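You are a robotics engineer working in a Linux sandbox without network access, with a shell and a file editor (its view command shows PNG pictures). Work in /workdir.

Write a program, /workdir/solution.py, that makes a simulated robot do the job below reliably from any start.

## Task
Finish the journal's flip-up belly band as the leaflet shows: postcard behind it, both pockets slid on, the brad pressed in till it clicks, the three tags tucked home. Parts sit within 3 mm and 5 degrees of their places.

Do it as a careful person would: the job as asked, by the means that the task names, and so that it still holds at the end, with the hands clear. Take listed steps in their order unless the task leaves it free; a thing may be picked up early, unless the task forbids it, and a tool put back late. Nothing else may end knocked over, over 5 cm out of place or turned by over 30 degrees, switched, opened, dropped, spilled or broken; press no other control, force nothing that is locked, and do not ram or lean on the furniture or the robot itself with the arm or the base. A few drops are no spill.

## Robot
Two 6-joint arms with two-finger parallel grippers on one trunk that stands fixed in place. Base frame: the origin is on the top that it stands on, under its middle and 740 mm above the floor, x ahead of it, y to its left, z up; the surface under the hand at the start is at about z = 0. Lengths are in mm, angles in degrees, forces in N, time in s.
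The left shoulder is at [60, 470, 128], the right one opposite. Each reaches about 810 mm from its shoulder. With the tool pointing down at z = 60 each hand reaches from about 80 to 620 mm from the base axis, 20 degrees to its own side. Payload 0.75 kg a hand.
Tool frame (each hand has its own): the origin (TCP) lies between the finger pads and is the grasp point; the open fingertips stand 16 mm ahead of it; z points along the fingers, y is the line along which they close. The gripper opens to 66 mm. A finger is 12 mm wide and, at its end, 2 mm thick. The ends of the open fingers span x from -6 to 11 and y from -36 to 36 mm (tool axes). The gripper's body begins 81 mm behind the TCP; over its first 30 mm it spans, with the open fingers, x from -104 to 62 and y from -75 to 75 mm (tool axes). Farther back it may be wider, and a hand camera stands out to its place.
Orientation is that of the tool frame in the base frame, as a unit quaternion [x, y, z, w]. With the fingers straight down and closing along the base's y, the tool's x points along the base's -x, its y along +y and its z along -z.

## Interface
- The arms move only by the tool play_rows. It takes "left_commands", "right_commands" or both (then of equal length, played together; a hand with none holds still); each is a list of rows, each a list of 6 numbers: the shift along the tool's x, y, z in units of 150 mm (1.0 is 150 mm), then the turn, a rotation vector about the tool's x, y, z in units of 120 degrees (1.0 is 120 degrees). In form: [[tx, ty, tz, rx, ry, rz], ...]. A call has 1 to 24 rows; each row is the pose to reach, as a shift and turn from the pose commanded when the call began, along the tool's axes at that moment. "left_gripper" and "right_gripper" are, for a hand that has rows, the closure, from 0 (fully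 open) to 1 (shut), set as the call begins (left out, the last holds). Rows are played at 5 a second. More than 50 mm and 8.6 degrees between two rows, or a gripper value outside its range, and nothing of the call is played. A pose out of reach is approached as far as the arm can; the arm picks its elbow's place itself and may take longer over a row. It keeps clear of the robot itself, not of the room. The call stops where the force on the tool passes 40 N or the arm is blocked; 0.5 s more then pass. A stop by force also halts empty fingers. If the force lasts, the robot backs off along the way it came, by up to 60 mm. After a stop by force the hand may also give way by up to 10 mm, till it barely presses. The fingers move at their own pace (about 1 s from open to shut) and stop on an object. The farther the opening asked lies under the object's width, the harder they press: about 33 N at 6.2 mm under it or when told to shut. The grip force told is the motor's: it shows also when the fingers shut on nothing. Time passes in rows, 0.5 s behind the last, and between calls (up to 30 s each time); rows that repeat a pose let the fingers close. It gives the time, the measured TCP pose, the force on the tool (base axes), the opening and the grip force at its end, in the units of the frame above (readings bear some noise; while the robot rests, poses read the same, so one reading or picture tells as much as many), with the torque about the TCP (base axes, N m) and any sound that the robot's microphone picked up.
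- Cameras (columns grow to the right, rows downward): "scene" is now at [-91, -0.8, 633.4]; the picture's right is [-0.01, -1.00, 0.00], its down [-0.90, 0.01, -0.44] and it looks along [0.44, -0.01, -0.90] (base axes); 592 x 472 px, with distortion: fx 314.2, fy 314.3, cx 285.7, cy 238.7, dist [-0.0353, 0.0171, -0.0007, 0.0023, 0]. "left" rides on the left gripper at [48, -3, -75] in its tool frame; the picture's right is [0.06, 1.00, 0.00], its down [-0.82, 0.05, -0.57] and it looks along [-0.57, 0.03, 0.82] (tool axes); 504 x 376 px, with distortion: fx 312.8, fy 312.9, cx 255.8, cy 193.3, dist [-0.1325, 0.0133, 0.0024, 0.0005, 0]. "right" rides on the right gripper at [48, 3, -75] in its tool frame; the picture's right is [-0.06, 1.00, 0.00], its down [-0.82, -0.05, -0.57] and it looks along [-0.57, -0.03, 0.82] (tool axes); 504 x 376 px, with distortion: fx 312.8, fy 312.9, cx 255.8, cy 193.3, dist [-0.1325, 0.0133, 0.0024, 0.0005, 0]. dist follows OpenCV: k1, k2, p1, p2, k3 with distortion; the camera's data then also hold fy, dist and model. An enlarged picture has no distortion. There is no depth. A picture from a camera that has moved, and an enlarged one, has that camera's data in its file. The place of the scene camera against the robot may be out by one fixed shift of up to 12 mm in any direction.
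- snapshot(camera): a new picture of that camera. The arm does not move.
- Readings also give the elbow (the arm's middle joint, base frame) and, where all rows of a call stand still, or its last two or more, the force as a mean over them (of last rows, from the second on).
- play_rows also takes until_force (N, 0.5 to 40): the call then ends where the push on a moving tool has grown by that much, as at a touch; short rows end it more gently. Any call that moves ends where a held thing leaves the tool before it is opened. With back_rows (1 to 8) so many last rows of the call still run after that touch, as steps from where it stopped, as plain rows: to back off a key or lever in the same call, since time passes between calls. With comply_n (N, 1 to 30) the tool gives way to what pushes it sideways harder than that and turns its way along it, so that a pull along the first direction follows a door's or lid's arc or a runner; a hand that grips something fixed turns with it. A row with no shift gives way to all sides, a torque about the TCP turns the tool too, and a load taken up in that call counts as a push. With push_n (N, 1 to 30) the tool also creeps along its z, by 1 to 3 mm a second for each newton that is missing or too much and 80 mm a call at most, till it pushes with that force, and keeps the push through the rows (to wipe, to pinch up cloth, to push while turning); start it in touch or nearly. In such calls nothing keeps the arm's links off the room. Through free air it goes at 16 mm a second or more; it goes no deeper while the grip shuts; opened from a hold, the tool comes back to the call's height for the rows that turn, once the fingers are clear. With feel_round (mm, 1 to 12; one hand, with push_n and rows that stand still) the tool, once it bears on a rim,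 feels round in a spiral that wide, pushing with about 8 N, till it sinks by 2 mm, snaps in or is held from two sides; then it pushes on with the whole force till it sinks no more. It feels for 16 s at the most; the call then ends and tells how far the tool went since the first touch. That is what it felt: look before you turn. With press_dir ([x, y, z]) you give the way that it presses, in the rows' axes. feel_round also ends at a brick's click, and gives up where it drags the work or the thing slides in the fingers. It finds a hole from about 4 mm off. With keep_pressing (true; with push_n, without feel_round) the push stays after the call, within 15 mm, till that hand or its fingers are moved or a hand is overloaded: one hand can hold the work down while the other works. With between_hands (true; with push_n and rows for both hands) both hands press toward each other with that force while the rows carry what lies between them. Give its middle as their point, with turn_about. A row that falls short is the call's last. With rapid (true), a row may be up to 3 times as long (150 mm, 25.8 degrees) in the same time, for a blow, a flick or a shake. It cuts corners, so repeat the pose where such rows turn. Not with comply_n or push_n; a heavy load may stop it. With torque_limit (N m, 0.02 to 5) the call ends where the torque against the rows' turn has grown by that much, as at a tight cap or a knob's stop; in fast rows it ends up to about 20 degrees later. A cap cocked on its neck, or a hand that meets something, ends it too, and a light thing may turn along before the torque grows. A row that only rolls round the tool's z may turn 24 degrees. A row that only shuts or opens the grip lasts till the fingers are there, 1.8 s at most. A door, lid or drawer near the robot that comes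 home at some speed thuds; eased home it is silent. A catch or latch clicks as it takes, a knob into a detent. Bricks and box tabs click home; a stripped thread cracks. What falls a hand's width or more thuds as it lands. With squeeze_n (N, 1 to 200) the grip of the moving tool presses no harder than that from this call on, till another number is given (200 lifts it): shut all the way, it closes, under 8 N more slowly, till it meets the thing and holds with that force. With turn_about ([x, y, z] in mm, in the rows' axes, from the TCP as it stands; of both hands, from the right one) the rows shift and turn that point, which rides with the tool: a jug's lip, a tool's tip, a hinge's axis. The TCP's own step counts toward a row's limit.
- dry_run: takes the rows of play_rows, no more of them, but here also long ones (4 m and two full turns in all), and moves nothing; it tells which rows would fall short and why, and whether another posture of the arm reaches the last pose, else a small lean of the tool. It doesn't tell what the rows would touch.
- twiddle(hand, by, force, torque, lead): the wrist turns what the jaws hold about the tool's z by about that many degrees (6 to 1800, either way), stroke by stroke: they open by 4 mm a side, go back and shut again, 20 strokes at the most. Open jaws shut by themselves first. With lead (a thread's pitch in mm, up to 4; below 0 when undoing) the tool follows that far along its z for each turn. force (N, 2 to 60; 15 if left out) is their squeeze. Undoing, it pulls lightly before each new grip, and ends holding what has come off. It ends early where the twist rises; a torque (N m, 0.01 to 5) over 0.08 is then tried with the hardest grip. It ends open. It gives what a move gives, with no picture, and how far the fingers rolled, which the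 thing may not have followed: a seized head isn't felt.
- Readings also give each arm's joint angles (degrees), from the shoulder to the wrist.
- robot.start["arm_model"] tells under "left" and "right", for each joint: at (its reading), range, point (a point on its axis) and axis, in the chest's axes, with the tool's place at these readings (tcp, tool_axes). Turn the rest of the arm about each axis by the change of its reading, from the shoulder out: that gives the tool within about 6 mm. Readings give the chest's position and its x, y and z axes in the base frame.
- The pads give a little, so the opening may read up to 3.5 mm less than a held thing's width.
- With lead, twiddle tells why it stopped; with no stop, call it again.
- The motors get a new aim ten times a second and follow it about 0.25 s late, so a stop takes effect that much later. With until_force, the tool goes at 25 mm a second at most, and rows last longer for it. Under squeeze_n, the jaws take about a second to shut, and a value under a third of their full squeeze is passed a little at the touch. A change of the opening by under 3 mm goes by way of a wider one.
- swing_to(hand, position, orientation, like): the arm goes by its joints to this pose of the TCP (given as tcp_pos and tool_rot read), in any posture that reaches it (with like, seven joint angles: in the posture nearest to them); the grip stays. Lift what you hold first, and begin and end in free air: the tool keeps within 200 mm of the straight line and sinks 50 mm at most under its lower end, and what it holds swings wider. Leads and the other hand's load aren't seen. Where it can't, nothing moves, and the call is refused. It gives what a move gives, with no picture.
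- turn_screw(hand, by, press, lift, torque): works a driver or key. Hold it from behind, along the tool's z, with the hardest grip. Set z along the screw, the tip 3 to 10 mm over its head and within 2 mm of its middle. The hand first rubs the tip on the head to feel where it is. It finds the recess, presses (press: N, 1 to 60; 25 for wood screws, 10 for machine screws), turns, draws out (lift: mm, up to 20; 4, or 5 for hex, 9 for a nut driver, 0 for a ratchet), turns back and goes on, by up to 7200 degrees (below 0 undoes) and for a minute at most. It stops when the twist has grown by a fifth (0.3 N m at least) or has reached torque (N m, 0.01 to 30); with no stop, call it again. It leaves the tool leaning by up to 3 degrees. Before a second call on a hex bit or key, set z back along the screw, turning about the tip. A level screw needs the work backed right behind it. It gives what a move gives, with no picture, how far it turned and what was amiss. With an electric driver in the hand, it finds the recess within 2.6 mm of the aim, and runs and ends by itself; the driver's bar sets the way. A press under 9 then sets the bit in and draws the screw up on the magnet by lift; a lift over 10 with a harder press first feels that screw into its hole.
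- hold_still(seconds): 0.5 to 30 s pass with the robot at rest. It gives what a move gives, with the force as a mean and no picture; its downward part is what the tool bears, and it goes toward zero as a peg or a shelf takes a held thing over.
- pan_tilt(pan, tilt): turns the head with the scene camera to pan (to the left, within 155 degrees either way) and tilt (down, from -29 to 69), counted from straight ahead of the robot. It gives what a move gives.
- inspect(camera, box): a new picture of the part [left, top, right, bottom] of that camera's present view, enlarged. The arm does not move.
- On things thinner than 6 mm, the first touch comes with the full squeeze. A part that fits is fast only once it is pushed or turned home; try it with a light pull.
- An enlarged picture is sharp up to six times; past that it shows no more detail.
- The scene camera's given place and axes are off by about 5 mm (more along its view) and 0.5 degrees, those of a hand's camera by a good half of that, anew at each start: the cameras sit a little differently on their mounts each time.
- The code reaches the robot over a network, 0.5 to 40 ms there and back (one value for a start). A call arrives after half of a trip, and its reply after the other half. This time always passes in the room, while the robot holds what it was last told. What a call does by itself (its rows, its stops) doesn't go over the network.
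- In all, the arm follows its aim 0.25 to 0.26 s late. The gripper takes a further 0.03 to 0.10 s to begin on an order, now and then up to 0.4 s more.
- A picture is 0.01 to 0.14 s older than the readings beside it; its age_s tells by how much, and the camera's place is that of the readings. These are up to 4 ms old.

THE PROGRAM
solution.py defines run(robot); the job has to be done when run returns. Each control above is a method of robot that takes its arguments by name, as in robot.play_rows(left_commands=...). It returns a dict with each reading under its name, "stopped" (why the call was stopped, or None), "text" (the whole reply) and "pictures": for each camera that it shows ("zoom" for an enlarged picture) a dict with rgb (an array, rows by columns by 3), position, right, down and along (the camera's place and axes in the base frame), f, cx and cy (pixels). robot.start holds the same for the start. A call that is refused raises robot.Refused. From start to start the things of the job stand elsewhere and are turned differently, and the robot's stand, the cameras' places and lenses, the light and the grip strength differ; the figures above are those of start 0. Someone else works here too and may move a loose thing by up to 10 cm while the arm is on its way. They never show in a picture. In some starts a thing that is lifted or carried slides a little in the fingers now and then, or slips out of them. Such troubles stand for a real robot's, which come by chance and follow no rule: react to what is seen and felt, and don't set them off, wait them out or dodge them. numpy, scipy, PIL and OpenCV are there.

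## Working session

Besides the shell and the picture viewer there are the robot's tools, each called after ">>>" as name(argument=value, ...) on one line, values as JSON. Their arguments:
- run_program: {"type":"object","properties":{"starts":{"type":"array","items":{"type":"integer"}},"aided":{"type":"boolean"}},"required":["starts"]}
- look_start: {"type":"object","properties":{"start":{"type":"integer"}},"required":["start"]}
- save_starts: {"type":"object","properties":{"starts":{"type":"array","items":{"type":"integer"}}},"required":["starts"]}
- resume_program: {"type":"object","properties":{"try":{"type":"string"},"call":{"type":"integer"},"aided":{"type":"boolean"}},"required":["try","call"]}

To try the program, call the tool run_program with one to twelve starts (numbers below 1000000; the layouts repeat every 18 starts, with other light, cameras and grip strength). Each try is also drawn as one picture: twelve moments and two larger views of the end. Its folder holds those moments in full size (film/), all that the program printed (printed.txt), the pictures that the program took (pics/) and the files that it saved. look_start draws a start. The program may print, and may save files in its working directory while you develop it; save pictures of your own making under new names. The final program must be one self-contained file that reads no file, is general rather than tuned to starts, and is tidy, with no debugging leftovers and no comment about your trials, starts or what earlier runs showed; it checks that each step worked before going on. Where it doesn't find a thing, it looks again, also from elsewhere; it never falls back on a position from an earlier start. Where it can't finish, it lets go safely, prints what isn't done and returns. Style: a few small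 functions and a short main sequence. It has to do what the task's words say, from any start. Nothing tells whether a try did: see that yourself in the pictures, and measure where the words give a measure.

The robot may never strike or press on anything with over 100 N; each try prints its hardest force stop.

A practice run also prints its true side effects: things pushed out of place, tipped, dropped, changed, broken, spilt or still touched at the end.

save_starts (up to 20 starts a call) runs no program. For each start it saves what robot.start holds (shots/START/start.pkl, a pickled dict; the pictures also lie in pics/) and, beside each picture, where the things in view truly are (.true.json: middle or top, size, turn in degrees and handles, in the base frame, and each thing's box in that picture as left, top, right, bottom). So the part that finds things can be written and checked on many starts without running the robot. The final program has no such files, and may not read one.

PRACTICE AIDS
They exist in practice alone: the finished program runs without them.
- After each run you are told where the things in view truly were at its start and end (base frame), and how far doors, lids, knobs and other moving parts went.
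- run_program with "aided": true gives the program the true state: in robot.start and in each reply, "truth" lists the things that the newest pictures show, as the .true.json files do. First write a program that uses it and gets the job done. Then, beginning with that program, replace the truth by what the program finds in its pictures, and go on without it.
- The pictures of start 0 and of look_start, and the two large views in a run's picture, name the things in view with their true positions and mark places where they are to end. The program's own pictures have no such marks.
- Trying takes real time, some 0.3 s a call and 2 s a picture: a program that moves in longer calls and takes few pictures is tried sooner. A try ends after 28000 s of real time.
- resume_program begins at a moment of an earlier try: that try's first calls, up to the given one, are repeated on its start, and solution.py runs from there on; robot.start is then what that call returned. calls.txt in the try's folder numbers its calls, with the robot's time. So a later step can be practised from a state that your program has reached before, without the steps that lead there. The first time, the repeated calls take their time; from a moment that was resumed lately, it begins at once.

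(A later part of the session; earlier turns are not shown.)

```bash
cd /workdir; cat src/a_geo.py src/b_vis.py src/c_shapes.py
```

```text
import collections
import contextlib
import copy
import itertools
import re

import cv2
import numpy as np
from numpy.linalg import inv, norm
from scipy.optimize import least_squares
from scipy.spatial.transform import Rotation


class Trouble(Exception):
    """A step has not worked; the message says how."""


# ---------------------------------------------------------------- poses (4 x 4, mm)

def pose(p=(0, 0, 0), R=np.eye(3)):
    T = np.eye(4)
    T[:3, :3], T[:3, 3] = R, p
    return T


def rot(vector):
    return Rotation.from_rotvec(vector).as_matrix()


def at(x=0, y=0, z=0, yaw=0, pitch=0, roll=0):
    return pose((x, y, z), Rotation.from_euler('ZYX', [yaw, pitch, roll], degrees=True).as_matrix())


def apply(T, points):
    return np.asarray(points) @ T[:3, :3].T + T[:3, 3]


def twist(A, B):
    """The shift and the turn (rad), in the outer axes, that take pose A to pose B."""
    return np.r_[B[:3, 3] - A[:3, 3], Rotation.from_matrix(B[:3, :3] @ A[:3, :3].T).as_rotvec()]


def distance(A, B, radius=0):
    """How far apart two poses are, a turn counting by its arc at this radius."""
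    return norm(twist(A, B) * np.repeat([1, radius], 3))


def moved(T, by):
    return pose(T[:3, 3] + by[:3], rot(by[3:]) @ T[:3, :3])


def raised(T, by):
    return at(z=by) @ T


def spun(T, heading):
    """A pose spun about its own z axis till its y axis lies square to a heading (degrees)."""
    x = np.cross(at(yaw=heading)[:3, 1], T[:3, 2])
    return pose(T[:3, 3], np.c_[x / norm(x), np.cross(T[:3, 2], x / norm(x)), T[:3, 2]])


def yaw_of(T):
    return np.degrees(np.arctan2(T[1, 0], T[0, 0]))


def tilt_of(T):
    return np.degrees(np.arccos(np.clip(T[2, 2], -1, 1)))


def spread(xy, z, tilt, yaw):
    """Covariance of a pose from its standard deviations in mm and degrees."""
    return np.diag(np.r_[xy, xy, z, np.radians([tilt, tilt, yaw])] ** 2)


# ---------------------------------------------------------------- seeing

class Camera:
    """One of the robot's cameras."""

    def __init__(self, robot, name):
        self.robot, self.name, self.lens = robot, name, robot.start['pictures'][name]

    def picture(self, place, points, margin):
        """An enlarged picture of these points and a margin (mm) round them, the camera being at place."""
        d = apply(inv(place), np.atleast_2d(points))
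        d[:, 2] = np.maximum(d[:, 2], 30)
        rays = np.clip(d[:, :2] / d[:, 2:], -1, 1)
        pixels = self.lens['f'] * rays * (1 + self.lens['dist'][0] * (rays ** 2).sum(1, keepdims=True))
        size = np.array(self.lens['rgb'].shape[1::-1])
        pad = self.lens['f'] * margin / np.median(d[:, 2])
        low, high = (np.clip(p + [self.lens['cx'], self.lens['cy']], 0, size)
                     for p in (pixels.min(0) - pad, pixels.max(0) + pad))
        half = size / 2 * np.clip(((high - low) / size).max(), 1 / 6, 1)
        middle = np.clip((low + high) / 2, half, size - half)
        reply = self.robot.inspect(camera=self.name, box=np.r_[middle - half, middle + half].tolist())
        return Picture(reply['pictures']['zoom'], place)


def camera_place(data):
    return pose(data['position'], Rotation.from_matrix(np.c_[data['right'], data['down'], data['along']]).as_matrix())


class Picture:
    """An undistorted picture, kept as log colours so that light and colour cast cancel at edges."""

    def __init__(self, data, camera):
        self.log = np.log(cv2.GaussianBlur(data['rgb'].astype(np.float32), (0, 0), 0.6) + 12)
        self.f, self.centre, self.camera = data['f'], np.array([data['cx'], data['cy']]), camera

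    def pixels(self, points):
        d = apply(inv(self.camera), points)
        return self.centre + self.f * d[..., :2] / np.maximum(d[..., 2:], 1)

    def sample(self, pixels):
        flat = pixels.reshape(len(pixels), -1, 2).astype(np.float32)
        colours = cv2.remap(self.log, flat, None, cv2.INTER_LINEAR, borderValue=(np.nan,) * 3)
        return colours.reshape(*pixels.shape[:-1], 3)

    def plan(self, T, cell, n):
        """The xy plane of a pose as seen square on, in n by n cells of so many mm."""
        x, y = np.meshgrid(*[(np.arange(3 * n) - 3 * n // 2) * cell / 3] * 2)
        fine = self.sample(self.pixels(apply(T, np.dstack([x, y, 0 * x]))))
        return cv2.resize(fine, (n, n), interpolation=cv2.INTER_AREA)

    def without(self, *bodies):
        """The same picture with the convex hulls of these sets of points blanked."""
        other = copy.copy(self)
        other.log = self.log.copy()
        for points in bodies:
            hull = cv2.convexHull(np.int32(np.clip(self.pixels(points), -9999, 9999)))
            cv2.fillConvexPoly(other.log, hull, (np.nan,) * 3)
            cv2.polylines(other.log, [hull], True, (np.nan,) * 3, 4)
        return other


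def silhouette(shape, T, eye):
    """The ends of a shape's edge pieces as seen from eye: the lower edge where a side face shows."""
    a, b, up = apply(T, shape[:, :3]), apply(T, shape[:, 3:6]), T[:3, 2]
    facing = (np.cross(b - a, up) * (eye - a)).sum(1) > 0
    drop = np.outer((facing == (up @ (eye - T[:3, 3]) > 0)) * shape[:, 6], up)
    return a - drop, b - drop


def search(picture, shape, T, reach, turn):
    """Slide and turn a shape in its plane, by up to reach (mm) and turn (degrees); best pose and score."""
    size = norm(shape[:, :2], axis=1).max()
    cell, top, eye = max(size / 20, reach / 200), T[2, 3] + np.median(shape[:, 2]), picture.camera[:3, 3]
    shifts, margin = int(reach / cell) + 1, int((size + 20) / cell)
    plan, slopes = picture.plan(at(*T[:2, 3], top), cell, 2 * (shifts + margin) + 1), {}
    for key in set(map(tuple, shape[:, 7:])):
        gy, gx = np.nan_to_num(np.gradient(cv2.GaussianBlur(plan @ np.float32(key), (3, 3), 0.5)))
        slopes[key] = np.array([gx, gy]) / (np.hypot(gx, gy) + 0.04)
    best, pieces = (-1, T), shape[::len(shape) // 70 + 1]
    for yaw in np.arange(-turn, turn + 1, 4):
        U = moved(T, np.r_[0, 0, 0, 0, 0, np.radians(yaw)])
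        a, b = (eye + (p - eye) * (top - eye[2]) / (p[:, 2:] - eye[2]) for p in silhouette(pieces, U, eye))
        cells = np.clip(np.round(((a + b) / 2 - T[:3, 3]) / cell), -margin, margin).astype(int) + margin
        along = np.float32((b - a) / norm(b - a, axis=1, keepdims=True))
        score = 0
        for (i, j, _), (dx, dy, _), key in zip(cells, along, pieces[:, 7:]):
            gx, gy = slopes[tuple(key)][:, j:j + 2 * shifts + 1, i:i + 2 * shifts + 1]
            score = score + dx * gy - dy * gx
        j, i = np.unravel_index(score.argmax(), score.shape)
        if score[j, i] / len(pieces) > best[0]:
            best = score[j, i] / len(pieces), at((i - shifts) * cell, (j - shifts) * cell) @ U
    return best[::-1]


def spot(picture, key, T, reach):
    """Slide a pose in its plane, by up to reach (mm), onto the small patch that stands out most in a colour key."""
    cells = int(reach / 1.5) + 5
    strength = picture.plan(T, 1.5, 2 * cells + 1) @ np.float32(key)
    glint, small, large = (cv2.getStructuringElement(cv2.MORPH_ELLIPSE, (n, n)) for n in (5, 7, 15))
    patches = cv2.morphologyEx(np.nan_to_num(strength, nan=-9), cv2.MORPH_CLOSE, glint)
    patches = cv2.blur(cv2.erode(patches, small), (3, 3))
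    patches -= cv2.morphologyEx(np.nan_to_num(strength, nan=9), cv2.MORPH_OPEN, large)
    j, i = np.unravel_index(patches.argmax(), patches.shape)
    return T @ at((i - cells) * 1.5, (j - cells) * 1.5)


def meeting(pictures, points):
    """Where the lines of sight to a point in each picture meet, and the nearest point to that on each line."""
    rays = np.array(points) - [picture.camera[:3, 3] for picture in pictures]
    across = np.array([np.eye(3) - 0.98 * np.outer(ray, ray) / (ray @ ray) for ray in rays])
    middle = np.linalg.solve(across.sum(0), np.einsum('nij,nj->i', across, points))
    return middle, [middle + A @ (point - middle) for A, point in zip(across, points)]


def on_sight_line(picture, T, expected):
    """Slide a pose along its line of sight till it is nearest to the expected one, heights counting double."""
    ray, weights = T[:3, 3] - picture.camera[:3, 3], np.array([1, 1, 4])
    return pose(ray * (weights * ray @ (expected - T)[:3, 3]) / (weights * ray @ ray)) @ T


def find_edges(picture, shape, T, reach):
    """For each edge piece in view: its middle, the plane through the camera in which the picture
    shows its edge (normal and offset), how clear that edge is, and the size of a pixel there."""
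    eye, axes = picture.camera[:3, 3], picture.camera[:3, :3]
    shape = shape(apply(inv(T), eye)) if callable(shape) else shape
    a, b = silhouette(shape, T, eye)
    pa, pb = picture.pixels(a), picture.pixels(b)
    shown = np.isfinite(picture.sample(np.stack([pa, pb], axis=1))).all((1, 2))
    if not shown.any():
        return np.zeros((0, 9))
    middle, pa, pb, key = (a + b)[shown] / 2, pa[shown], pb[shown], shape[shown, 7:]
    out = (pb - pa)[:, ::-1] * [-1, 1] / norm(pb - pa, axis=1, keepdims=True)
    out *= np.sign(T[:3, 2] @ (eye - T[:3, 3]))
    pixel = (middle - eye) @ axes[:, 2] / picture.f
    radius = np.clip(reach / pixel, 1.5, 60)
    k = np.arange(-radius.max() - 2, radius.max() + 2, 0.5)
    strip = pa[:, None] + np.linspace(0, 1, 7)[:, None] * (pb - pa)[:, None]
    profile = np.median(picture.sample(strip[:, :, None] + k[:, None] * out[:, None, None]), axis=1)
    step, k = np.nan_to_num(profile[:, :-4] - profile[:, 4:]), k[2:-2]
    strength = np.maximum((step * key[:, None]).sum(2), 0)
    near = np.maximum(1 - 0.6 * (k / radius[:, None]) ** 2, 0) * (abs(k) <= radius[:, None])
    peaks = (strength[:, 1:-1] >= np.maximum(strength[:, :-2], strength[:, 2:])) * (strength * near)[:, 1:-1]
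    i = peaks.argmax(1) + 1
    left, peak, right = (strength[np.arange(len(i)), i + d] for d in (-1, 0, 1))
    offset = k[i] + 0.25 * np.clip((right - left) / (2 * peak - left - right + 1e-6), -1, 1)
    found = (pa + pb) / 2 + offset[:, None] * out - picture.centre
    normal = np.c_[out, -(found * out).sum(1) / picture.f] @ axes.T
    return np.c_[middle, normal, normal @ eye, np.clip(peaks.max(1) / 0.06, 0, 1) ** 2, pixel]


def fit(pictures, shape, T, doubt, reach):
    """Fit a shape's pose to the edges in pictures, from pose T with covariance doubt.
    Returns the pose and its support: the share of the edges in view that bear it out."""
    start, firmness = T, inv(doubt)
    for r in np.geomspace(reach, min(reach, 0.5), 5):
        edges = np.vstack([find_edges(p, shape, T, r) for p in pictures])
        if len(edges) < 6:
            return start, 0
        points, normal, offset, clear, pixel = apply(inv(T), edges[:, :3]), edges[:, 3:6], *edges[:, 6:].T
        noise = np.hypot(0.08, 0.4 * pixel)
        for slack in np.geomspace(0.7, 0.25, 5) * r:
            arms = points @ T[:3, :3].T
            miss = offset - ((arms + T[:3, 3]) * normal).sum(1)
            J = np.c_[normal, np.cross(arms, normal)]
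            width = np.hypot(slack, 2 * noise)
            weight = clear / (1 + (miss / width) ** 2) ** 2 / (0.5 * width) ** 2
            information = firmness + J.T @ (weight[:, None] * J)
            T = moved(T, np.linalg.solve(information, J.T @ (weight * miss) + firmness @ twist(T, start)))
    return T, np.mean(clear * (abs(miss) < width))


def refit(picture, shape, T, doubt, reach, enough=0.7):
    """Fit a shape's pose, and again with more freedom while its support is poor."""
    best = T, 0
    for loose in (1, 2.5, 5):
        found, support = fit([picture], shape, T, doubt * loose ** 2, reach * loose ** 0.8)
        if loose > 1:
            found, support = fit([picture], shape, found, doubt * loose, 2)
        if support > best[1] + 0.1:
            best = found, support
        if best[1] > enough:
            break
    return best


def refit_thick(picture, shape, T, doubt):
    """Fit a thick thing from several starts, as its lower edges may be taken for its upper ones."""
    best = T, 0
    for x, y in (0, 0), (5, 0), (0, 5), (-5, 0), (0, -5):
        best = max(best, refit(picture, shape, at(x, y) @ T, doubt, 9), key=lambda found: found[1])
        if best[1] > 0.84:
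            break
    return best


# How a flat part may lie, on its stand, the page, another part or the table: height, tilt and way of the tilt.
LIES = [(z, 0, 0) for z in (15, 22, 30, 0)] + [(z, tilt, way) for z, tilt, step in (
    (9, 10, 90), (19, 10, 90), (29, 10, 90), (14, 28, 45), (28, 28, 90)) for way in range(0, 360, step)]


def locate(picture, shape, T):
    """Fit a flat part that shows about where T does, however it lies."""
    eye, best = picture.camera[:3, 3], (T, 0)
    for z, tilt, way in LIES:
        middle = eye + (T[:3, 3] - eye) * (z - eye[2]) / (T[2, 3] - eye[2])
        guess, _ = search(picture, shape, at(*middle, yaw_of(T) + way, tilt) @ at(yaw=-way), 16, 16)
        guess, _ = fit([picture], shape, guess, spread(4, 0.5 + tilt / 8, 0.3 + tilt / 4, 3), 4)
        found, support = fit([picture], shape, guess, spread(2, 1, 1 + tilt / 8, 2), 2)
        if support > best[1] + 0.04:
            best = found, support
        if best[1] > 0.78:
            break
    return best


# ---------------------------------------------------------------- the things' outlines

# Colour keys: weights of log red, green and blue that are higher on a thing than around it.
YELLOW, MAGENTA, BLUE, GREEN = (.5, .5, -1), (.5, -1.2, .7), (-1, 0, 1), (-1, 1, 0)
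KRAFT, PALE, BRIGHT, DARK = (.4, .3, -1), (-.2, -.1, .7), (.15, .15, .15), (-.15, -.15, -.15)
BRASS, CREAM, WINE = (.3, .45, -.95), (-1.2, 1.2, .5), (.5, -1.3, .6)


def outline(corners, top, thickness, key, step=4):
    """Edge pieces of a counter-clockwise polygon; each row: both ends, the thickness, the colour key."""
    rows = []
    for a, b in zip(corners, np.roll(corners, -1, axis=0)):
        cuts = np.linspace(a, b, int(norm(b - a) / step) + 2)
        rows += [np.r_[p, top, q, top, thickness, key] for p, q in zip(cuts, cuts[1:])]
    return np.array(rows)


def box(x0, x1, y0, y1):
    return np.array([(x0, y0), (x1, y0), (x1, y1), (x0, y1)])


def circle(x, y, radius, n=20):
    angles = np.linspace(0, 2 * np.pi, n, endpoint=False)
    return np.c_[np.cos(angles), np.sin(angles)] * radius * (1 + 3.3 / n ** 2) + (x, y)


def mirrored(half):
    return np.array(half + [(x, -y, *z) for x, y, *z in half[::-1]], float)


def placed(shape, T):
    return np.c_[apply(T, shape[:, :3]), apply(T, shape[:, 3:6]), shape[:, 6:]]


def card(corners, key, button_x, button_key, thickness=1.6):
    return np.vstack([outline(corners, 1.6, thickness, key), outline(circle(button_x, 0, 7.4), 10.6, 9, button_key)])


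def pocket(key):
    body, lip = outline(box(-29, 19, -28, 28), 10, 10, KRAFT), outline(box(19, 29, -28, 28), 5.8, 5.8, KRAFT)
    walls = np.vstack([body, lip])
    return np.vstack([outline(box(-28.5, 18.5, -27.5, 27.5), 10, 0, key, 3),
                      walls[(walls[:, 0] != 19) | (walls[:, 3] != 19)]])


def fingertips(half_opening):
    """The outline of both fingertips in the hand's frame, as the hand's camera sees them."""
    one = np.array([(-6.9, 5.8, 10), (-4.9, 1.6, 0), (-4.9, -0.2, 0), (5.1, -0.2, 0), (7.9, 0.6, 10)])
    rows = []
    for corners in (one + (0, half_opening, 0), ((one + (0, half_opening, 0)) * (1, -1, 1))[::-1]):
        for a, b in zip(corners, corners[1:]):
            cuts = np.linspace(a, b, 5)
            rows += [np.r_[p, q, 0, DARK] for p, q in zip(cuts, cuts[1:])]
    return np.array(rows)


def rings(*sizes):
    return np.array([(x, y, z) for radius, z in sizes for x, y in circle(0, 0, radius, 24)])


# The brad's frame: the middle of its head, z away from the pin.
HEAD, PIN = rings((7.94, -4), (7.94, 4), (5, 7)), rings((1.2, -14), (2, -13), (2, -10), (2, -7), (2, -4))


def brad(eye):
    """The brad's outline as seen from a point in its own frame."""
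    across = np.linalg.svd(eye[None])[2][1:]
    across[0] *= np.sign(np.cross(*across) @ eye * eye[2])

    def flat(points):
        return np.float32(points @ across.T / (1 - points @ eye / (eye @ eye))[..., None])
    rows = []
    for part, other, step in ((HEAD, PIN, 2.5), (PIN, HEAD, 1.2)):
        corners, cover = part[cv2.convexHull(flat(part), returnPoints=False).ravel()], cv2.convexHull(flat(other))
        for a, b in zip(corners, np.roll(corners, -1, axis=0)):
            cuts = np.linspace(a, b, int(norm(b - a) / step) + 2)
            rows += [np.r_[p, q, 0, BRASS] for p, q in zip(cuts, cuts[1:]) if norm(flat(p) - flat(q)) > 0.6
                     and cv2.pointPolygonTest(cover, flat((p + q) / 2).tolist(), False) < 0]
    return np.array(rows)


def body(shape, T):
    """Points whose hull is about the space that a shape takes up."""
    if shape is brad:
        return apply(T, np.vstack([HEAD, PIN]))
    return apply(T, np.vstack([shape[:, :3], shape[:, :3] - shape[:, 6:7] * (0, 0, 1)]))


FINGER = np.array([[(-5, 0, 0), (5, 0, 0), (-5, 2, 0), (-20, 33, 75), (26, 5, 75), (26, 60, 60)],
                   [(-22, 3, 60), (-23.5, 20, 60), (-23.5, 60, 60), (-20, 33, 75), (26, 5, 75), (26, 60, 60)]])
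GRIPPER = mirrored([(104, 22, 104), (116, 22, 127), (30, 75, 100), (-30, 75, 100), (-50, 8, 85), (-59, 8, 95)])
TAG = mirrored([(37.85, 11.4), (27.9, 21.35), (-34.9, 21.35), (-37.85, 18.4)])
SHAPES = {
    'postcard': card(box(-52, 52, -35, 35), YELLOW, -42, DARK),
    'rose pocket': pocket(MAGENTA),
    'blue pocket': pocket(BLUE),
    'kraft tag': card(TAG, YELLOW, 28, PALE),
    'striped tag': card(TAG * 0.995, CREAM, 28, (-.9, .6, 0), 0),
    'dotted tag': card(TAG, WINE, 28, YELLOW),
    'brad': brad,
    'board': outline(box(-105, 105, -125, 125), 8, 0, BRIGHT, 8),
    'journal': np.vstack([outline(box(3.55, 116.5, -114, 114), 22, 0, PALE, 6),
                          outline(box(-116.5, -3.55, -114, 114), 22, 0, BRIGHT, 6),
                          outline(box(-89.8, -42.8, -87.5, -32.5), 26.2, 0, GREEN)]),
}
GREEN_POCKET = at(-71.3, -60, 16.2, 180)
SHAPES['green pocket'] = placed(SHAPES['journal'], inv(GREEN_POCKET))
LID = np.c_[box(-29, 19, -28, 28), [10] * 4]
BAND = placed(outline(mirrored([(112, 6), (100.5, 13.8), (-106, 13.8)]), 28.3, 1.6, YELLOW), at(60, yaw=-90))
```

```bash
cd /workdir; cat src/d_arm.py
```

```text
# ---------------------------------------------------------------- an arm

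# The hand's frame in the tool's: between the fingertips, z up the fingers, the camera on its -x side.
TIP = pose((3.6, 0, 16), np.diag([-1., 1, -1]))
WRIST = 0, 0, 216
JOINTS = [0, 1, 3, 4, 5, 6]


class Arm:
    """An arm with its hand camera. Its soft joints are led through their friction and steered by the
    readings; the readings' own errors (offset, shift) and the camera's place (eye) are calibrated."""

    def __init__(self, robot, side, sounds):
        self.robot, self.side, self.sounds, self.camera = robot, side, sounds, Camera(robot, side)
        self.sign = 1 if side == 'right' else -1
        model, chest = robot.start['arm_model'][side], np.array(robot.start['chest position'])
        self.zero, self.range = np.radians(model['at'])[JOINTS], np.radians(model['range'])[JOINTS]
        self.points, self.axes = np.array(model['point'])[JOINTS] + chest, np.array(model['axis'])[JOINTS]
        self.home = pose(model['tcp'] + chest, Rotation.from_matrix(np.transpose(model['tool_axes'])).as_matrix())
        self.offset, self.shift, self.bias = np.zeros(6), np.zeros(3), np.zeros(6)
        self.read(robot.start)
        self.aim, self.unsure = self.q - np.radians([0, 0.4, 0, 0, 0, 0]) * max(self.stretch(self.q), 0), False
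        self.eye = inv(self.chain(self.q)[0] @ TIP) @ camera_place(robot.start['pictures'][side])

    def chain(self, q):
        """The tool's pose and Jacobian at joint angles q."""
        T, axes, points = np.eye(4), [], []
        for axis, point, angle in zip(self.axes, self.points, q - self.zero):
            axes.append(T[:3, :3] @ axis)
            points.append(apply(T, point))
            R = rot(axis / norm(axis) * angle)
            T = T @ pose(point - R @ point, R)
        T = T @ self.home
        return T, np.vstack([np.cross(axes, T[:3, 3] - points).T, np.transpose(axes)])

    def read(self, reply):
        q = np.radians(reply[self.side + '_joint angles'])[JOINTS]
        T, J = self.chain(q)
        miss = reply[self.side + '_tcp_pos'] - T[:3, 3]
        self.q = q + J[:3].T @ np.linalg.solve(J[:3] @ J[:3].T + 2e4 * np.eye(3), miss)
        self.opening, self.grasp = reply[self.side + '_grip_width'], reply[self.side + '_grip_force']
        self.sounds += re.findall('snap|click|pop', str(reply.get('heard')))

    @property
    def hand(self):
        return pose(self.shift) @ self.chain(self.q + self.offset)[0] @ TIP

    def angles(self, hand, q=None):
        """The joint readings at which the hand has this pose, or None if it is out of reach."""
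        goal = pose(-self.shift) @ hand @ inv(TIP)
        if q is None:
            roll = (self.bearing(goal) - yaw_of(hand) + 180) % 360 - 180
            q = np.radians([self.sign * self.bearing(goal), 17, 92, 0, 69, self.sign * roll])
        for _ in range(40):
            T, J = self.chain(q + self.offset)
            change = np.linalg.solve(J, twist(T, goal))
            q = q + change / max(1, abs(change).max() / 0.3)
            if abs(change).max() < 1e-6:
                inside = (q > self.range[:, 0] + 0.04).all() and (q < self.range[:, 1] - 0.04).all()
                return q if inside and q[2] > np.radians(22) else None
        return None

    def reaches(self, *hands):
        """Whether the arm takes all these hand poses with ease, and clear of the trunk."""
        links = np.linspace(self.points[0], [apply(hand, WRIST) for hand in hands], 50)
        return norm(links[..., :2], axis=2).min() > 72 and all(
            q is not None and q[2] > np.radians(42) and q[4] > np.radians(14) and abs(q[5]) < np.radians(160)
            for q in map(self.angles, hands))

    def bearing(self, T):
        return np.degrees(np.arctan2(*(T[:2, 3] - self.points[0, :2])[::-1]))

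    def stretch(self, q):
        """How far out the wrist is: about 0 at half the reach, 1.5 at the full one."""
        return (norm(apply(self.chain(q)[0], (0, 0, -200))[:2] - self.points[0, :2]) - 320) / 170

    def lead(self, goal, q):
        """The command that takes the joints from q to goal against sag and friction."""
        sag = np.radians([0, -0.37 - 0.55 * self.stretch(goal), 0, 0, 0, 0])
        friction = np.radians([0.13, 0.9 + 0.22 * self.stretch(goal), 0.33, 0.12, 0.12, 0.15])
        return goal + sag + self.bias + friction * np.clip((goal - q) / np.radians(0.1), -1, 1)

    def play(self, commands, **options):
        """Send joint commands as rows, with more put in where a row would be too long."""
        commands = [q for a, b in zip([self.aim, *commands], commands)
                    for q in np.linspace(a, b, int(distance(self.chain(a)[0], self.chain(b)[0], 330) / 47) + 2)[1:]]
        for first in range(0, len(commands), 24):
            start = inv(self.chain(self.aim)[0])
            rows = [twist(np.eye(4), start @ self.chain(q)[0]) / np.repeat([150, np.radians(120)], 3)
                    for q in commands[first:first + 24]]
            try:
                reply = self.robot.play_rows(**{self.side + '_commands': np.array(rows).tolist()}, **options)
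            except self.robot.Refused as refusal:
                raise Trouble(f'the {self.side} arm refused a move: {refusal}') from refusal
            self.read(reply)
            self.aim = commands[first:first + 24][-1]
            if reply['stopped'] or 'out of reach' in reply['text']:
                self.aim, self.unsure = self.q, True
                raise Trouble(f"the {self.side} arm was stopped ({reply['stopped'] or 'out of reach'})")
        return reply

    def path(self, goal, stride, turn, swing=None):
        """Joint angles along the straight way to a hand pose. Where the shortest turn is beyond the wrist,
        the hand turns as it would if each joint went evenly through its swing."""
        start, path = self.hand, [self.q]
        way = twist(start, goal)
        n = int(max(norm(way[:3]) / stride, np.degrees(norm(way[3:] if swing is None else 1.2 * swing)) / turn)) + 1
        for i in range(1, n + 1):
            hand = moved(start, way * i / n)
            if swing is not None:
                hand[:3, :3] = (self.chain(self.q + self.offset + swing * i / n)[0] @ TIP)[:3, :3]
            path.append(self.angles(hand, path[-1]))
            if swing is None and (path[-1] is None or path[-1][4] < 0.1):
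                end = self.angles(goal)
                if end is not None and end[4] > 0.1:
                    return self.path(goal, stride, turn, end - self.q)
            if path[-1] is None:
                raise Trouble(f'the {self.side} hand cannot reach {goal[:3, 3].round()}')
        return path

    def move(self, goal, stride=22, learn=0):
        """Go straight in one call."""
        path = self.path(goal, stride, 5)
        self.bias[:3] *= 0.5
        commands = [self.lead(q, before) for before, q in zip(path, path[1:])]
        self.play(commands + commands[-1:])
        # A stop resets the robot's command; where the arm gets to in free air tells what it is now.
        self.aim, self.unsure = self.aim + (1 if self.unsure else learn) * (self.q - path[-1]), False

    def hop(self, goal, height=75, stride=22):
        """Rise to a height, cross over and come down to goal."""
        if distance(self.hand, goal, 100) < 6:
            return
        height = max(height, goal[2, 3])
        if self.hand[2, 3] < height - 5:
            self.move(raised(self.hand, height - self.hand[2, 3]))
        self.move(raised(goal, height - goal[2, 3]), stride, learn=0.2)
        if height > goal[2, 3] + 1:
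            self.move(goal, learn=0.2)

    def step(self, q, learn):
        way = self.chain(q)[0][:3, 3] - self.chain(self.q)[0][:3, 3]
        self.play([self.lead(q, self.q)] * 2)
        miss = self.chain(q)[0][:3, 3] - self.chain(self.q)[0][:3, 3]
        if norm(miss) > (5.5 if learn and miss @ way > 0 else 8) + 1.5 * self.stretch(q):
            self.unsure, self.bias = norm(miss) > 13, np.zeros(6)
            raise Trouble(f'the {self.side} hand has met something')
        self.bias = np.clip(self.bias + learn * np.clip(q - self.q, -0.004, 0.004), -0.02, 0.02)

    def glide(self, goal, within=0.5, stride=5, patience=6, learn=0.4):
        """Go straight in short steps, then settle till the hand is within so many mm."""
        path = self.path(goal, stride, 2)
        for q in path[1:]:
            self.step(q, learn)
        for _ in range(patience):
            if norm(twist(self.hand, goal) * [0.7, 0.7, 1, 30, 30, 30]) < within:
                break
            self.step(path[-1], learn)

    def lean(self, goal, within=0.7, stride=5, patience=0):
        """Glide towards a pose that may lie in a contact; the soft joints keep the push light."""
        self.glide(goal, within, stride, patience, learn=0)

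    def grip(self, opening, squeeze=200):
        """Set the opening (mm); 0 shuts the fingers with that squeeze (N)."""
        for _ in range(6):
            before = self.opening
            self.play([self.aim] * 2, squeeze_n=squeeze, **{self.side + '_gripper': 1 - opening / 66})
            if abs(self.opening - opening) < 1 or self.grasp > min(squeeze, 20) / 2 and before - self.opening < 1:
                break

    def picture(self, points, margin):
        """A picture of these points from the hand's camera, with the fingers blanked."""
        hand, finger = self.hand, FINGER + (0, self.opening / 2, 0)
        picture = self.camera.picture(hand @ self.eye, points, margin)
        return picture.without(*apply(hand, finger), *apply(hand, finger * (1, -1, 1)))
```

```bash
cd /workdir; cat src/e_task.py
```

```text
# ---------------------------------------------------------------- the job's measures

def on_band(v, lift=0):
    """A pocket's pose on the band, the band being lifted by so many degrees."""
    return at(60, 106, 27.5, roll=-lift) @ at(0, v - 106, -2.9)


# The parts in the leaflet's order: what each goes on or into, and its place there.
# The journal's frame has x across the pages and y up them; a pocket's has x towards its mouth.
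PAGE, MOUTH, TUCKED = 22, -140.5, at(14, 0, 5.8)
HOMES = {
    'postcard': ('journal', at(60, 5, PAGE)),
    'rose pocket': ('journal', on_band(50)),
    'blue pocket': ('journal', on_band(-40)),
    'brad': ('journal', at(60, -94, 32.3)),
    'kraft tag': ('rose pocket', TUCKED),
    'striped tag': ('blue pocket', TUCKED),
    'dotted tag': ('green pocket', TUCKED),
    'green pocket': ('journal', GREEN_POCKET),
}
ON_BAND = ('rose pocket', 'blue pocket')
LEANS = 0, -10, -20, -30
LEAFLET = np.c_[box(400, 900, -90, 900), [PAGE] * 4]  # the part of the table that it may stand on or hide
ROUGHLY, LEVEL, FLAT = spread(4, 4, 1, 2), spread(2, 0.4, 0.3, 1.5), spread(2, 2, 0.03, 2)
PARKED = {'left': at(190, 400, 250, yaw=-30), 'right': at(190, -430, 250, yaw=30)}


class Desk:
    """The robot and what it knows of the things."""

    def __init__(self, robot):
        self.robot, self.scene = robot, Camera(robot, 'scene')
        self.sounds = []                            # those of the brad's catch, as it takes or lets go
        self.left, self.right = Arm(robot, 'left', self.sounds), Arm(robot, 'right', self.sounds)
        self.outlook = None                         # the scene camera's place
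        self.where = {}                             # poses as last seen
        self.laid = {'green pocket': GREEN_POCKET}  # poses of started parts, on what they go on or into
        self.hold = None                            # the part that is in a hand
        self.tried = collections.defaultdict(list)  # grasps that were tried on a part since it was last held
        self.folded = False

    def has_clicked(self):
        return bool(self.sounds) and self.sounds[-1] != 'pop'

    def follow_journal(self):
        for name, (base, _) in [('green pocket', HOMES['green pocket']), *HOMES.items()]:
            if name in self.laid:
                self.where[name] = self.where[base] @ self.laid[name]

    def seat(self, name):
        """The pose to steer a part by. A pocket slides along the band, so its tag must lead it back to its place."""
        base = HOMES[name][0]
        astray = (inv(self.where[base]) @ self.where['journal'] @ HOMES[base][1])[1, 3] if base in ON_BAND else 0
        lead = astray + 2 * np.sign(astray) if abs(astray) > 1.2 else astray / 2  # a tag has 2 mm of play each way
        return self.where[base] @ at(0, np.clip(lead, -6, 6))

    def misplacement(self, name):
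        """How far a started part is off its place, and so its pocket if it has one (mm; 1.5 degrees count as 1)."""
        base, place = HOMES[name]
        offs = [inv(place) @ self.laid[name]]
        if base in ON_BAND:
            pocket_off = inv(HOMES[base][1]) @ self.laid[base]
            offs += [pocket_off, inv(place) @ pocket_off @ self.laid[name]]
        return max(max(norm(off[:2, 3]), abs(yaw_of(off)) / 1.5) for off in offs)

    def covers(self, name, T):
        """What may hide some of the postcard or of a tag that lies at T."""
        base, place = HOMES.get(name, (None, None))
        if not name.endswith(('card', 'tag')) or base not in ('journal', *self.laid):
            return []
        off = inv(self.where[base] @ place) @ T
        x, y, z = off[:3, 3]
        if abs(x) > (80 if name == 'postcard' else 46) or abs(y) > 15 or z > 12 or abs(yaw_of(off)) > 25:
            return []
        if name != 'postcard':
            return [apply(self.where[base], LID)]
        above = [body(SHAPES[other], self.where[other]) for other in self.laid if other not in (name, 'green pocket')]
        return above + [body(BAND, self.where['journal'])] if self.folded else []


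# ---------------------------------------------------------------- finding things

def look_for(desk, name, camera, place, doubt=spread(5, 0.5, 0.3, 3)):
    """Seek a thing about its last place, then on its own side, then all over the table; None if it isn't there."""
    shape, height, best = SHAPES[name], 15 if name in HOMES else 0, (None, 0.55)
    areas = [(at(270, 70 if name == 'journal' else -200, height), 170, 180), (at(270, -20, height), 380, 180)]
    if name in desk.where:
        areas.insert(0, (at(*desk.where[name][:2, 3], height, yaw_of(desk.where[name])), 110, 24))
    for middle, reach, turn in areas:
        wide = camera.picture(place, middle[:3, 3], reach * 0.8 + norm(shape[:, :2], axis=1).max())
        for _ in range(3):
            T, _ = search(wide, shape, middle, reach, turn)
            close = camera.picture(place, body(shape, T), 30).without(*desk.covers(name, T))
            found = locate(close, shape, T) if name in HOMES else refit_thick(close, shape, T, doubt)
            best = max(best, found, key=lambda x: x[1])
            if best[1] > 0.72:
                return best[0]
            wide = wide.without(0.8 * body(shape, T) + 0.2 * T[:3, 3])
        if best[1] > 0.66:
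            break
    return best[0]


def survey(desk, name):
    """Find a thing with the scene camera or, failing that, with a hand's camera from high up."""
    T = look_for(desk, name, desk.scene, desk.outlook)
    for arm in (desk.right, desk.left):
        if T is None:
            arm.hop(at(250, -300 * arm.sign, 200, 80 * arm.sign))
            T = look_for(desk, name, arm.camera, arm.hand @ arm.eye, ROUGHLY)
            park(arm)
    if T is None:
        raise Trouble(f'the {name} is not to be seen')
    desk.where[name] = T
    return T


def observe(desk, arm, name, hiding=(), doubt=spread(2, 2, 1, 2), near=None, shape=None):
    """Measure a thing with a hand's camera, looking round about if it is not quite where it was."""
    shape, T = SHAPES[name] if shape is None else shape, desk.where[name]
    if name == 'brad':  # one view tells little of its tilt and distance
        doubt = spread(4, 3, 0.3, 0.3)
    if name == 'green pocket':  # or of this one's, which lies level on the page
        T, doubt = at(*T[:2, 3], GREEN_POCKET[2, 3], yaw_of(T)), spread(3, 0.05, 0.03, 1.5)
    hiding, reach = [*hiding, *desk.covers(name, T)], 1.5 * doubt[0, 0] ** 0.5
    picture = arm.picture(body(shape, T) if near is None else near, 4 * reach).without(*hiding)
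    found, support = refit(picture, shape, T, doubt, reach, enough=0.78 if name == 'journal' else 0.6)
    is_loose = name not in ('journal', 'brad', *desk.laid)
    if support < (0.68 if is_loose else 0.5):
        picture = arm.picture(body(shape, T), 50).without(*hiding)
        T = spot(picture, BRASS, T, 25) if shape is brad else search(picture, shape, T, 50, 12)[0]
        T, better = locate(picture, shape, T) if is_loose else refit(picture, shape, T, 4 * doubt, 6)
        found, support = (T, better) if better > max(0.6, support + 0.08) else (found, support)
    if support < 0.4:
        raise Trouble(f'the {name} is not where it was')
    desk.where[name] = on_sight_line(picture, found, desk.where[name]) if name == 'brad' else found
    return desk.where[name]


def gauge(desk, name):
    """Measure a started part on the journal, from the scene camera's view of both; None if it doesn't show there."""
    park(desk.left)
    park(desk.right)
    J, (base, place) = survey(desk, 'journal'), HOMES[name]
    desk.follow_journal()
    off = inv(place) @ desk.laid[name]
    T = J @ place @ at(*off[:2, 3], 0, yaw_of(off))
    picture = desk.scene.picture(desk.outlook, body(SHAPES[name], T), 20).without(*desk.covers(name, T))
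    T, support = refit(picture, SHAPES[name], T, spread(3, 0.05, 0.05, 2), 5, enough=0.6)
    if support > 0.4:
        desk.laid[name] = inv(J) @ T
        desk.follow_journal()
        return desk.laid[name]
    return None


def is_over_journal(desk, points, margin=0):
    return (abs(apply(inv(desk.where['journal']), points)[..., :2]) < 120 + margin).all(-1)


def is_clear(desk, hand):
    """Whether the gripper's body is above all that lies on the table and keeps off the trunk and the wall."""
    corners = apply(hand, GRIPPER)
    return ((corners[:, 2] > np.where(is_over_journal(desk, corners, 15), 45, 31)).all()
            and norm(corners[:, :2], axis=1).min() > 55 and corners[:, 0].max() < max(hand[0, 3] + 5, 500))


def fit_brad(pictures, spots):
    """The brad's pose, however it lies, and its support, from pictures and the spot where it shows in each."""
    best = None, 0
    for tilt, yaw in [(0, 0), (180, 0)] + [(tilt, yaw) for tilt in (30, 90, 135) for yaw in range(0, 360, 45)]:
        middles = [fit([picture], brad, at(*point, yaw, tilt), spread(4, 4, 8, 8), 6)[0][:3, 3]
                   for picture, point in zip(pictures, meeting(pictures, spots)[1])]
        centred = [copy.copy(picture) for picture in pictures]
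        for picture, middle in zip(centred, middles):
            picture.camera = pose(-middle) @ picture.camera
        turned, support = fit(centred, brad, at(yaw=yaw, pitch=tilt), spread(2, 2, 15, 15), 2)
        support += 0.08 * (tilt == 0)  # upright, its pin may be out of sight in a hole
        best = max(best, (pose(meeting(pictures, middles)[0]) @ turned, support), key=lambda x: x[1])
    return best


def study_brad(desk, T, buttons):
    """Fit the brad to two low views of a spot, from the hand on that side."""
    arm, other = (desk.right, desk.left) if T[1, 3] < 70 else (desk.left, desk.right)
    park(other)
    hands = [at(*T[:2, 3], 55, arm.bearing(T) + turn) @ at(-35, pitch=lean)
             for lean in (-35, -50) for turn in range(-60, 61, 15)]
    hands, pictures, spots = [hand for hand in hands if is_clear(desk, hand) and arm.reaches(hand)], [], []
    if not is_over_journal(desk, T[:3, 3], -8):  # the journal hides what lies close beside it
        hands = [hand for hand in hands if not is_over_journal(desk, (3 * T + hand @ arm.eye)[:3, 3] / 4)] or hands
    for side in (min, max) if hands else ():
        with contextlib.suppress(Trouble):
            arm.hop(side(hands, key=lambda hand: round(yaw_of(inv(at(yaw=arm.bearing(T))) @ hand))))
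        spots.append(spot(arm.picture(T[:3, 3], 50).without(*buttons), BRASS, T, 26)[:3, 3])
        pictures.append(arm.picture(spots[-1], 22).without(*buttons))
    return fit_brad(pictures, spots) if hands else (None, 0)


def find_brad(desk):
    """Study the most brass-coloured spots in turn, other than the buttons and the leaflet's pictures;
    first where it was last, then about the journal and the board, then all over the table."""
    for name in ('board', 'dotted tag'):
        survey(desk, name)
    hiding = [body(SHAPES[name][-20:], T) for name, T in desk.where.items() if name.endswith(('card', 'tag'))]
    buttons, areas = list(hiding), [(250, -140, 220), (250, -170, 380), (250, -140, 220), (250, 50, 380)]
    if 'brad' in desk.where:
        areas.insert(0, (*desk.where.pop('brad')[:2, 3], 15))
    best = None, 0.52
    for x, y, reach in areas:
        table = at(x, y, 17)
        picture = desk.scene.picture(desk.outlook, apply(table, rings((1.1 * reach, 0))), 0)
        T = spot(picture.without(*hiding, LEAFLET), BRASS, table, reach)
        best = max(best, study_brad(desk, T, buttons), key=lambda found: found[1])
        if best[1] > 0.68:
            break
        hiding.append(apply(T, rings((14, 0))))
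        park(desk.left)
        park(desk.right)
    if best[0] is None:
        raise Trouble('the brad is not to be seen')
    return best[0]


def free_stand(desk):
    """The postcard's stand, at the board's near end."""
    board = at(*desk.where['board'][:2, 3], 15, yaw_of(desk.where['board']))
    return min((board @ at(yaw=yaw) @ at(-30, -82) for yaw in (0, 180)), key=lambda T: T[0, 3])


def band_is_down(desk):
    J = desk.where['journal']
    picture = desk.scene.picture(desk.outlook, body(BAND, J), 15)
    desk.folded = bool(fit([picture], BAND, J, spread(1.5, 0.3, 0.1, 0.7), 3)[1] > 0.5)
    return desk.folded


def band_angle(desk):
    """How far the band stands open (degrees), by its free end; 0 if that doesn't show above the page."""
    end, angles = BAND[BAND[:, 1] < -85], np.arange(64, 130, 1.5)
    poses = [desk.where['journal'] @ on_band(0, angle) @ inv(on_band(0)) for angle in angles]
    picture = desk.scene.picture(desk.outlook, np.vstack([body(end, T) for T in poses]), 10)
    supports = [fit([picture], end, T, spread(3, 3, 0.1, 0.7), 4)[1] for T in poses]
    return angles[np.argmax(supports)] if max(supports) > 0.55 else 0


# ---------------------------------------------------------------- getting ready

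def calibrate_eye(arm):
    """Find where the camera sits on the hand, and how it is rolled, from the open fingertips."""
    tips, hand, best = fingertips(33), arm.hand, (None, 0.8)
    pictures = [arm.camera.picture(hand @ arm.eye, apply(hand, (0, y, 3)), 16) for y in (-33, 33)]
    view, doubt = (hand @ arm.eye)[:3, 2], spread(3, 3, 0.01, 0.01)
    doubt[3:, 3:] += np.radians(0.5) ** 2 * np.outer(view, view)
    for depth in (0, 6, -6, 12, -12):
        T, _ = fit(pictures, tips, pose(depth * view) @ hand, doubt, 6)
        best = max(best, fit(pictures, tips, T, doubt, 1.5), key=lambda found: found[1])
    if best[0] is None:
        raise Trouble(f'the {arm.side} camera does not show the fingertips')
    arm.eye = inv(best[0]) @ hand @ arm.eye


def sight_journal(desk, arm):
    """The hand's true pose, from a view of the whole journal; the hand may lean some degrees off."""
    J, hand, shape = desk.where['journal'], arm.hand, SHAPES['journal']
    picture, best = arm.picture(body(shape, J), 60), (0, None)
    for lean in [(0, 0)] + [(4 * np.cos(a), 4 * np.sin(a)) for a in np.arange(6) * np.pi / 3]:
        guess = moved(hand, np.radians([0, 0, 0, *lean, 0]))
        picture.camera = guess @ arm.eye
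        T, _ = search(picture, shape, J, 45, 8)
        T, _ = fit([picture], shape, T, spread(8, 10, 4, 3), 12)
        T, support = fit([picture], shape, T, spread(3, 5, 2, 2), 2)
        best = max(best, (support, J @ inv(T) @ guess), key=lambda x: x[0])
        if support > 0.75:
            break
    return best[1] if best[0] > 0.6 and distance(hand, best[1]) < 35 else None


def calibrate(desk, arm):
    """Find the errors of an arm's joint readings, from views of the journal."""
    sights, J = [], desk.where['journal']
    arm.offset, arm.shift = np.zeros(6), np.zeros(3)
    for u, v, z, yaw, pitch in [(60, -70, 150, 45, 0), (90, -30, 110, 90, -15), (60, -100, 90, 0, 0)]:
        goal = J @ at(arm.sign * u, v, z, 90 + arm.sign * yaw, pitch)
        if arm.angles(goal) is None or goal[0, 3] < 100:
            continue
        arm.move(goal)
        arm.glide(goal, within=2, patience=3)
        if not sights:
            calibrate_eye(arm)
        true = sight_journal(desk, arm)
        if true is None:
            continue
        sights.append((arm.q, true))

        def misses(x):
            off = [twist(pose(x[6:]) @ arm.chain(q + x[:6])[0] @ TIP, T) for q, T in sights]
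            return np.r_[(off / np.repeat([0.6, 0.003], 3)).ravel(),
                         x / np.r_[np.radians([0.7, 0.6, 0.7, 2.3, 2, 2.6]), 8, 8, 3]]
        x = least_squares(misses, np.zeros(9), loss='soft_l1').x
        arm.offset, arm.shift = x[:6], x[6:]
    park(arm)
    if norm((survey(desk, 'journal') - J)[:2, 3]) > 4:
        raise Trouble('the journal has been moved')
    if not sights:
        raise Trouble(f'the {arm.side} camera does not show the journal')


def swing_away(arm):
    """Take a hand out of the way by the joints, shoulder first, so that it rises over the standing band."""
    arm.play(np.linspace(arm.q - np.radians([0, 12, 0, 0, 0, 0]), arm.angles(PARKED[arm.side]), 24))
    arm.move(PARKED[arm.side])


def park(arm):
    """Take a hand out of the way, straight if it can."""
    if distance(arm.hand, PARKED[arm.side]) > 40:
        try:
            if arm.hand[2, 3] < 70:
                arm.move(raised(arm.hand, 75 - arm.hand[2, 3]))
            arm.move(PARKED[arm.side])
        except Trouble:
            swing_away(arm)


def get_ready(desk):
    """Take both hands out of the way and level the scene camera on the journal."""
    for arm in (desk.left, desk.right):
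        swing_away(arm)
    desk.robot.pan_tilt(pan=0, tilt=58)
    desk.outlook = camera_place(desk.robot.snapshot(camera='scene')['pictures']['scene'])
    J = look_for(desk, 'journal', desk.scene, desk.outlook, spread(5, 15, 1, 3))
    if J is None:
        raise Trouble('the journal is not to be seen')
    desk.where['journal'] = at(*J[:2, 3], 0, yaw_of(J))
    desk.outlook = desk.where['journal'] @ inv(J) @ desk.outlook
    desk.follow_journal()
    for name in set(SHAPES) - {'journal', 'green pocket', 'brad'}:
        T = look_for(desk, name, desk.scene, desk.outlook)
        if T is not None:
            desk.where[name] = T


def lead_on_trunk(J, lean):
    """How far ahead of the trunk the wrist is as a hand with this lean threads a pocket on the journal at J."""
    return apply(J @ on_band(MOUTH - 10) @ at(yaw=90, pitch=lean), WRIST)[0]


def is_handy(desk, J):
    """Whether the right hand reaches all along the band of a journal at J, and gets between it and the trunk."""
    return apply(J, (60, -100, 0))[1] < 75 and any(
        lead_on_trunk(J, lean) > 90 and desk.right.reaches(J @ at(55, 55, 52, 90, lean)) for lean in LEANS[:3])


def push_journal(desk, heading, way):
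    """Push the journal by the middle of an edge with the left hand's shut fingers, leaning away from the trunk."""
    arm, J = desk.left, desk.where['journal']
    start, end = (at(*apply(J @ at(yaw=heading), (x, 0, 12)), -118, -33) for x in (-140, way - 122))
    arm.grip(0)
    arm.hop(raised(start, 30), 100)
    picture = desk.scene.picture(desk.outlook, body(SHAPES['journal'], J), 10)
    if fit([picture], SHAPES['journal'], J, spread(1, 0.1, 0.1, 0.5), 2)[1] > 0.25:  # it is still there
        arm.move(start)
        arm.move(end, stride=4)
        arm.move(pose((start - end)[:3, 3] / 5) @ arm.hand)
    park(arm)
    arm.grip(66)


def make_room(desk):
    """Ease the journal to the right or away from the trunk, as little as will make it handy."""
    for _ in range(6):
        J, pushes = survey(desk, 'journal'), sorted(itertools.product(range(0, 130, 5), repeat=2), key=norm)
        u, v = next((push for push in pushes if is_handy(desk, J @ at(*push))), (0, 0))
        if u == v == 0:
            return
        push_journal(desk, 0 if u > v else 90, max(u, v) + 6)
    raise Trouble('the journal is out of reach')


# ---------------------------------------------------------------- holding a part

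class Hold:
    """A part in a hand; grasp is the pose on it that the hand was meant to take."""

    def __init__(self, desk, arm, name, grasp):
        self.desk, self.arm, self.name, self.origin = desk, arm, name, desk.where[name]
        x, _, z = (inv(arm.hand) @ self.origin @ grasp)[:3, 3]
        self.inhand = at(x, 0, z) @ inv(grasp)

    @property
    def pose(self):
        return self.arm.hand @ self.inhand

    def hand_for(self, goal):
        return goal @ inv(self.inhand)

    def body(self):
        return body(SHAPES[self.name], self.pose)

    def check(self):
        """Measure how the part sits in the fingers."""
        if self.arm.opening < 1 or self.arm.grasp < 4:
            raise Trouble(f'the {self.name} is not in the fingers')
        covers = self.desk.covers(self.name, self.pose)
        picture = self.arm.picture(self.body(), 8).without(*covers)
        doubt = spread(1.5, 0.3, 0.05, 2) if covers else spread(1.5, 1.5, 2, 2)
        if self.name == 'brad':  # it can only turn between the pads, and that shows only from its side
            eye, axis = apply(inv(self.inhand), self.arm.eye[:3, 3]), self.arm.hand[:3, 1]
            doubt[3:, 3:] *= 1e-4
            doubt[3:, 3:] += np.radians(2) ** 2 * np.outer(axis, axis) * (norm(eye[:2]) > 0.6 * abs(eye[2]))
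        T, support = refit(picture, SHAPES[self.name], self.pose, doubt, 3, enough=0.6)
        if support < 0.4:
            raise Trouble(f'the {self.name} sits badly in the fingers')
        self.inhand = inv(self.arm.hand) @ (on_sight_line(picture, T, self.pose) if self.name == 'brad' else T)

    def sight(self, **view):
        """Measure the part in the fingers, then what it goes on or into; returns the pose of that."""
        self.check()
        base, hiding = HOMES[self.name][0], self.body()
        if self.name == 'postcard' and self.pose[2, 3] < PAGE + 12:  # this low it hides too much of the journal
            return self.desk.where[base]
        view['doubt'] = FLAT  # too few of the journal's edges show past the hand to tell its tilt
        if base != 'journal':
            P = self.desk.where[base]
            view = dict(doubt=LEVEL, near=apply(P, LID * (1.5, 1.5, 1)))
            hiding = apply(P, np.maximum(apply(inv(P), hiding), (22, -np.inf, -np.inf)))
        return observe(self.desk, self.arm, base, [hiding], **view)

    def lift(self):
        """Take the part up; a tag that may be caught in its pocket is drawn out first."""
        if self.name.endswith('tag') and self.desk.covers(self.name, self.pose):
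            P = self.desk.where[HOMES[self.name][0]]
            self.arm.move(pose(P[:3, 0] * (64 - (inv(P) @ self.pose)[0, 3])) @ self.arm.hand, stride=5)
        self.arm.lean(raised(self.arm.hand, 12), stride=4.1)
        self.arm.move(raised(self.arm.hand, 12))
        self.check()

    def carry(self, goal):
        """Carry the part just over what lies on its way, so that it would neither fall nor roll far."""
        points, hand = body(SHAPES[self.name], goal), self.hand_for(goal)
        others = np.vstack([body(SHAPES[name], T) for name, T in self.desk.where.items() if name != self.name])
        gaps = norm(others[:, None, :2] - np.linspace(self.pose[:2, 3], goal[:2, 3], 40), axis=2).min(1)
        top = others[gaps < norm(points - goal[:3, 3], axis=1).max() + 10, 2].max(initial=31)
        self.arm.hop(hand, hand[2, 3] + top + 9 - points[:, 2].min(), 8 if self.name == 'brad' else 18)

    def release(self):
        self.desk.where[self.name], self.desk.hold = self.pose, None
        self.arm.grip(min(self.arm.opening + 14, 66))
        self.arm.move(raised(self.arm.hand, 25), stride=6)
        self.arm.grip(66)

    def set_down(self, goal):
        self.carry(raised(goal, 10))
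        self.check()
        self.arm.glide(self.hand_for(raised(goal, 4)), within=1)
        self.arm.lean(self.hand_for(raised(goal, 0.5)))
        self.release()


def opening_for(name):
    return 66 if name in ON_BAND else 28


def crowding(desk, name, hand):
    """How far the fingers, open for a part, would reach into the table or another thing (mm); 0 if they have room."""
    if any(distance(hand, other, 40) < 10 for other in desk.tried[name]):
        return np.inf
    profile = (6.5, 0, 0), (6.5, 4, 0), (10, 8, 10), (13, 13, 20), (16, 17, 32)
    tips = apply(hand, mirrored([(side * x, opening_for(name) / 2 + y, z) for x, y, z in profile for side in (-1, 1)]))
    depths = [0, -tips[:, 2].min()]
    for other in set(desk.where) - {name, 'brad', 'green pocket'}:
        shape, points = SHAPES[other], apply(inv(desk.where[other]), tips)
        for top in set(shape[:, 2]):
            corners = shape[shape[:, 2] == top, :2]
            low, high = points[:, :2] - corners.min(0) + 3, np.r_[corners.max(0) + 3, top - 2.5] - points
            depths.append(np.c_[low, high].min(1).max())
    return max(depths)


def look_at(desk, arm, name, grasp):
    """Hold the open hand over a part and measure it."""
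    desk.tried[name].append(desk.where[name] @ grasp)
    arm.hop(desk.where[name] @ grasp @ at(z=50))
    return observe(desk, arm, name, doubt=ROUGHLY)


def take(desk, arm, name, grasp):
    """Close the hand on a part that it has looked at."""
    arm.move(desk.where[name] @ grasp @ at(z=18))
    goal = observe(desk, arm, name, doubt=FLAT if name in desk.laid else spread(2, 2, 1, 2)) @ grasp
    arm.grip(opening_for(name))
    arm.glide(goal @ at(z=10), within=1.2)
    arm.glide(goal @ at(z=3), within=0.8)
    arm.lean(goal, patience=2)
    if (inv(goal) @ arm.hand)[2, 3] > 3:
        raise Trouble(f'the fingers do not get down to the {name}')
    desk.tried[name].clear()
    desk.hold = Hold(desk, arm, name, grasp)
    arm.grip(0, 200 if name == 'brad' else 12 if name in ON_BAND else 15)
    return desk.hold
```

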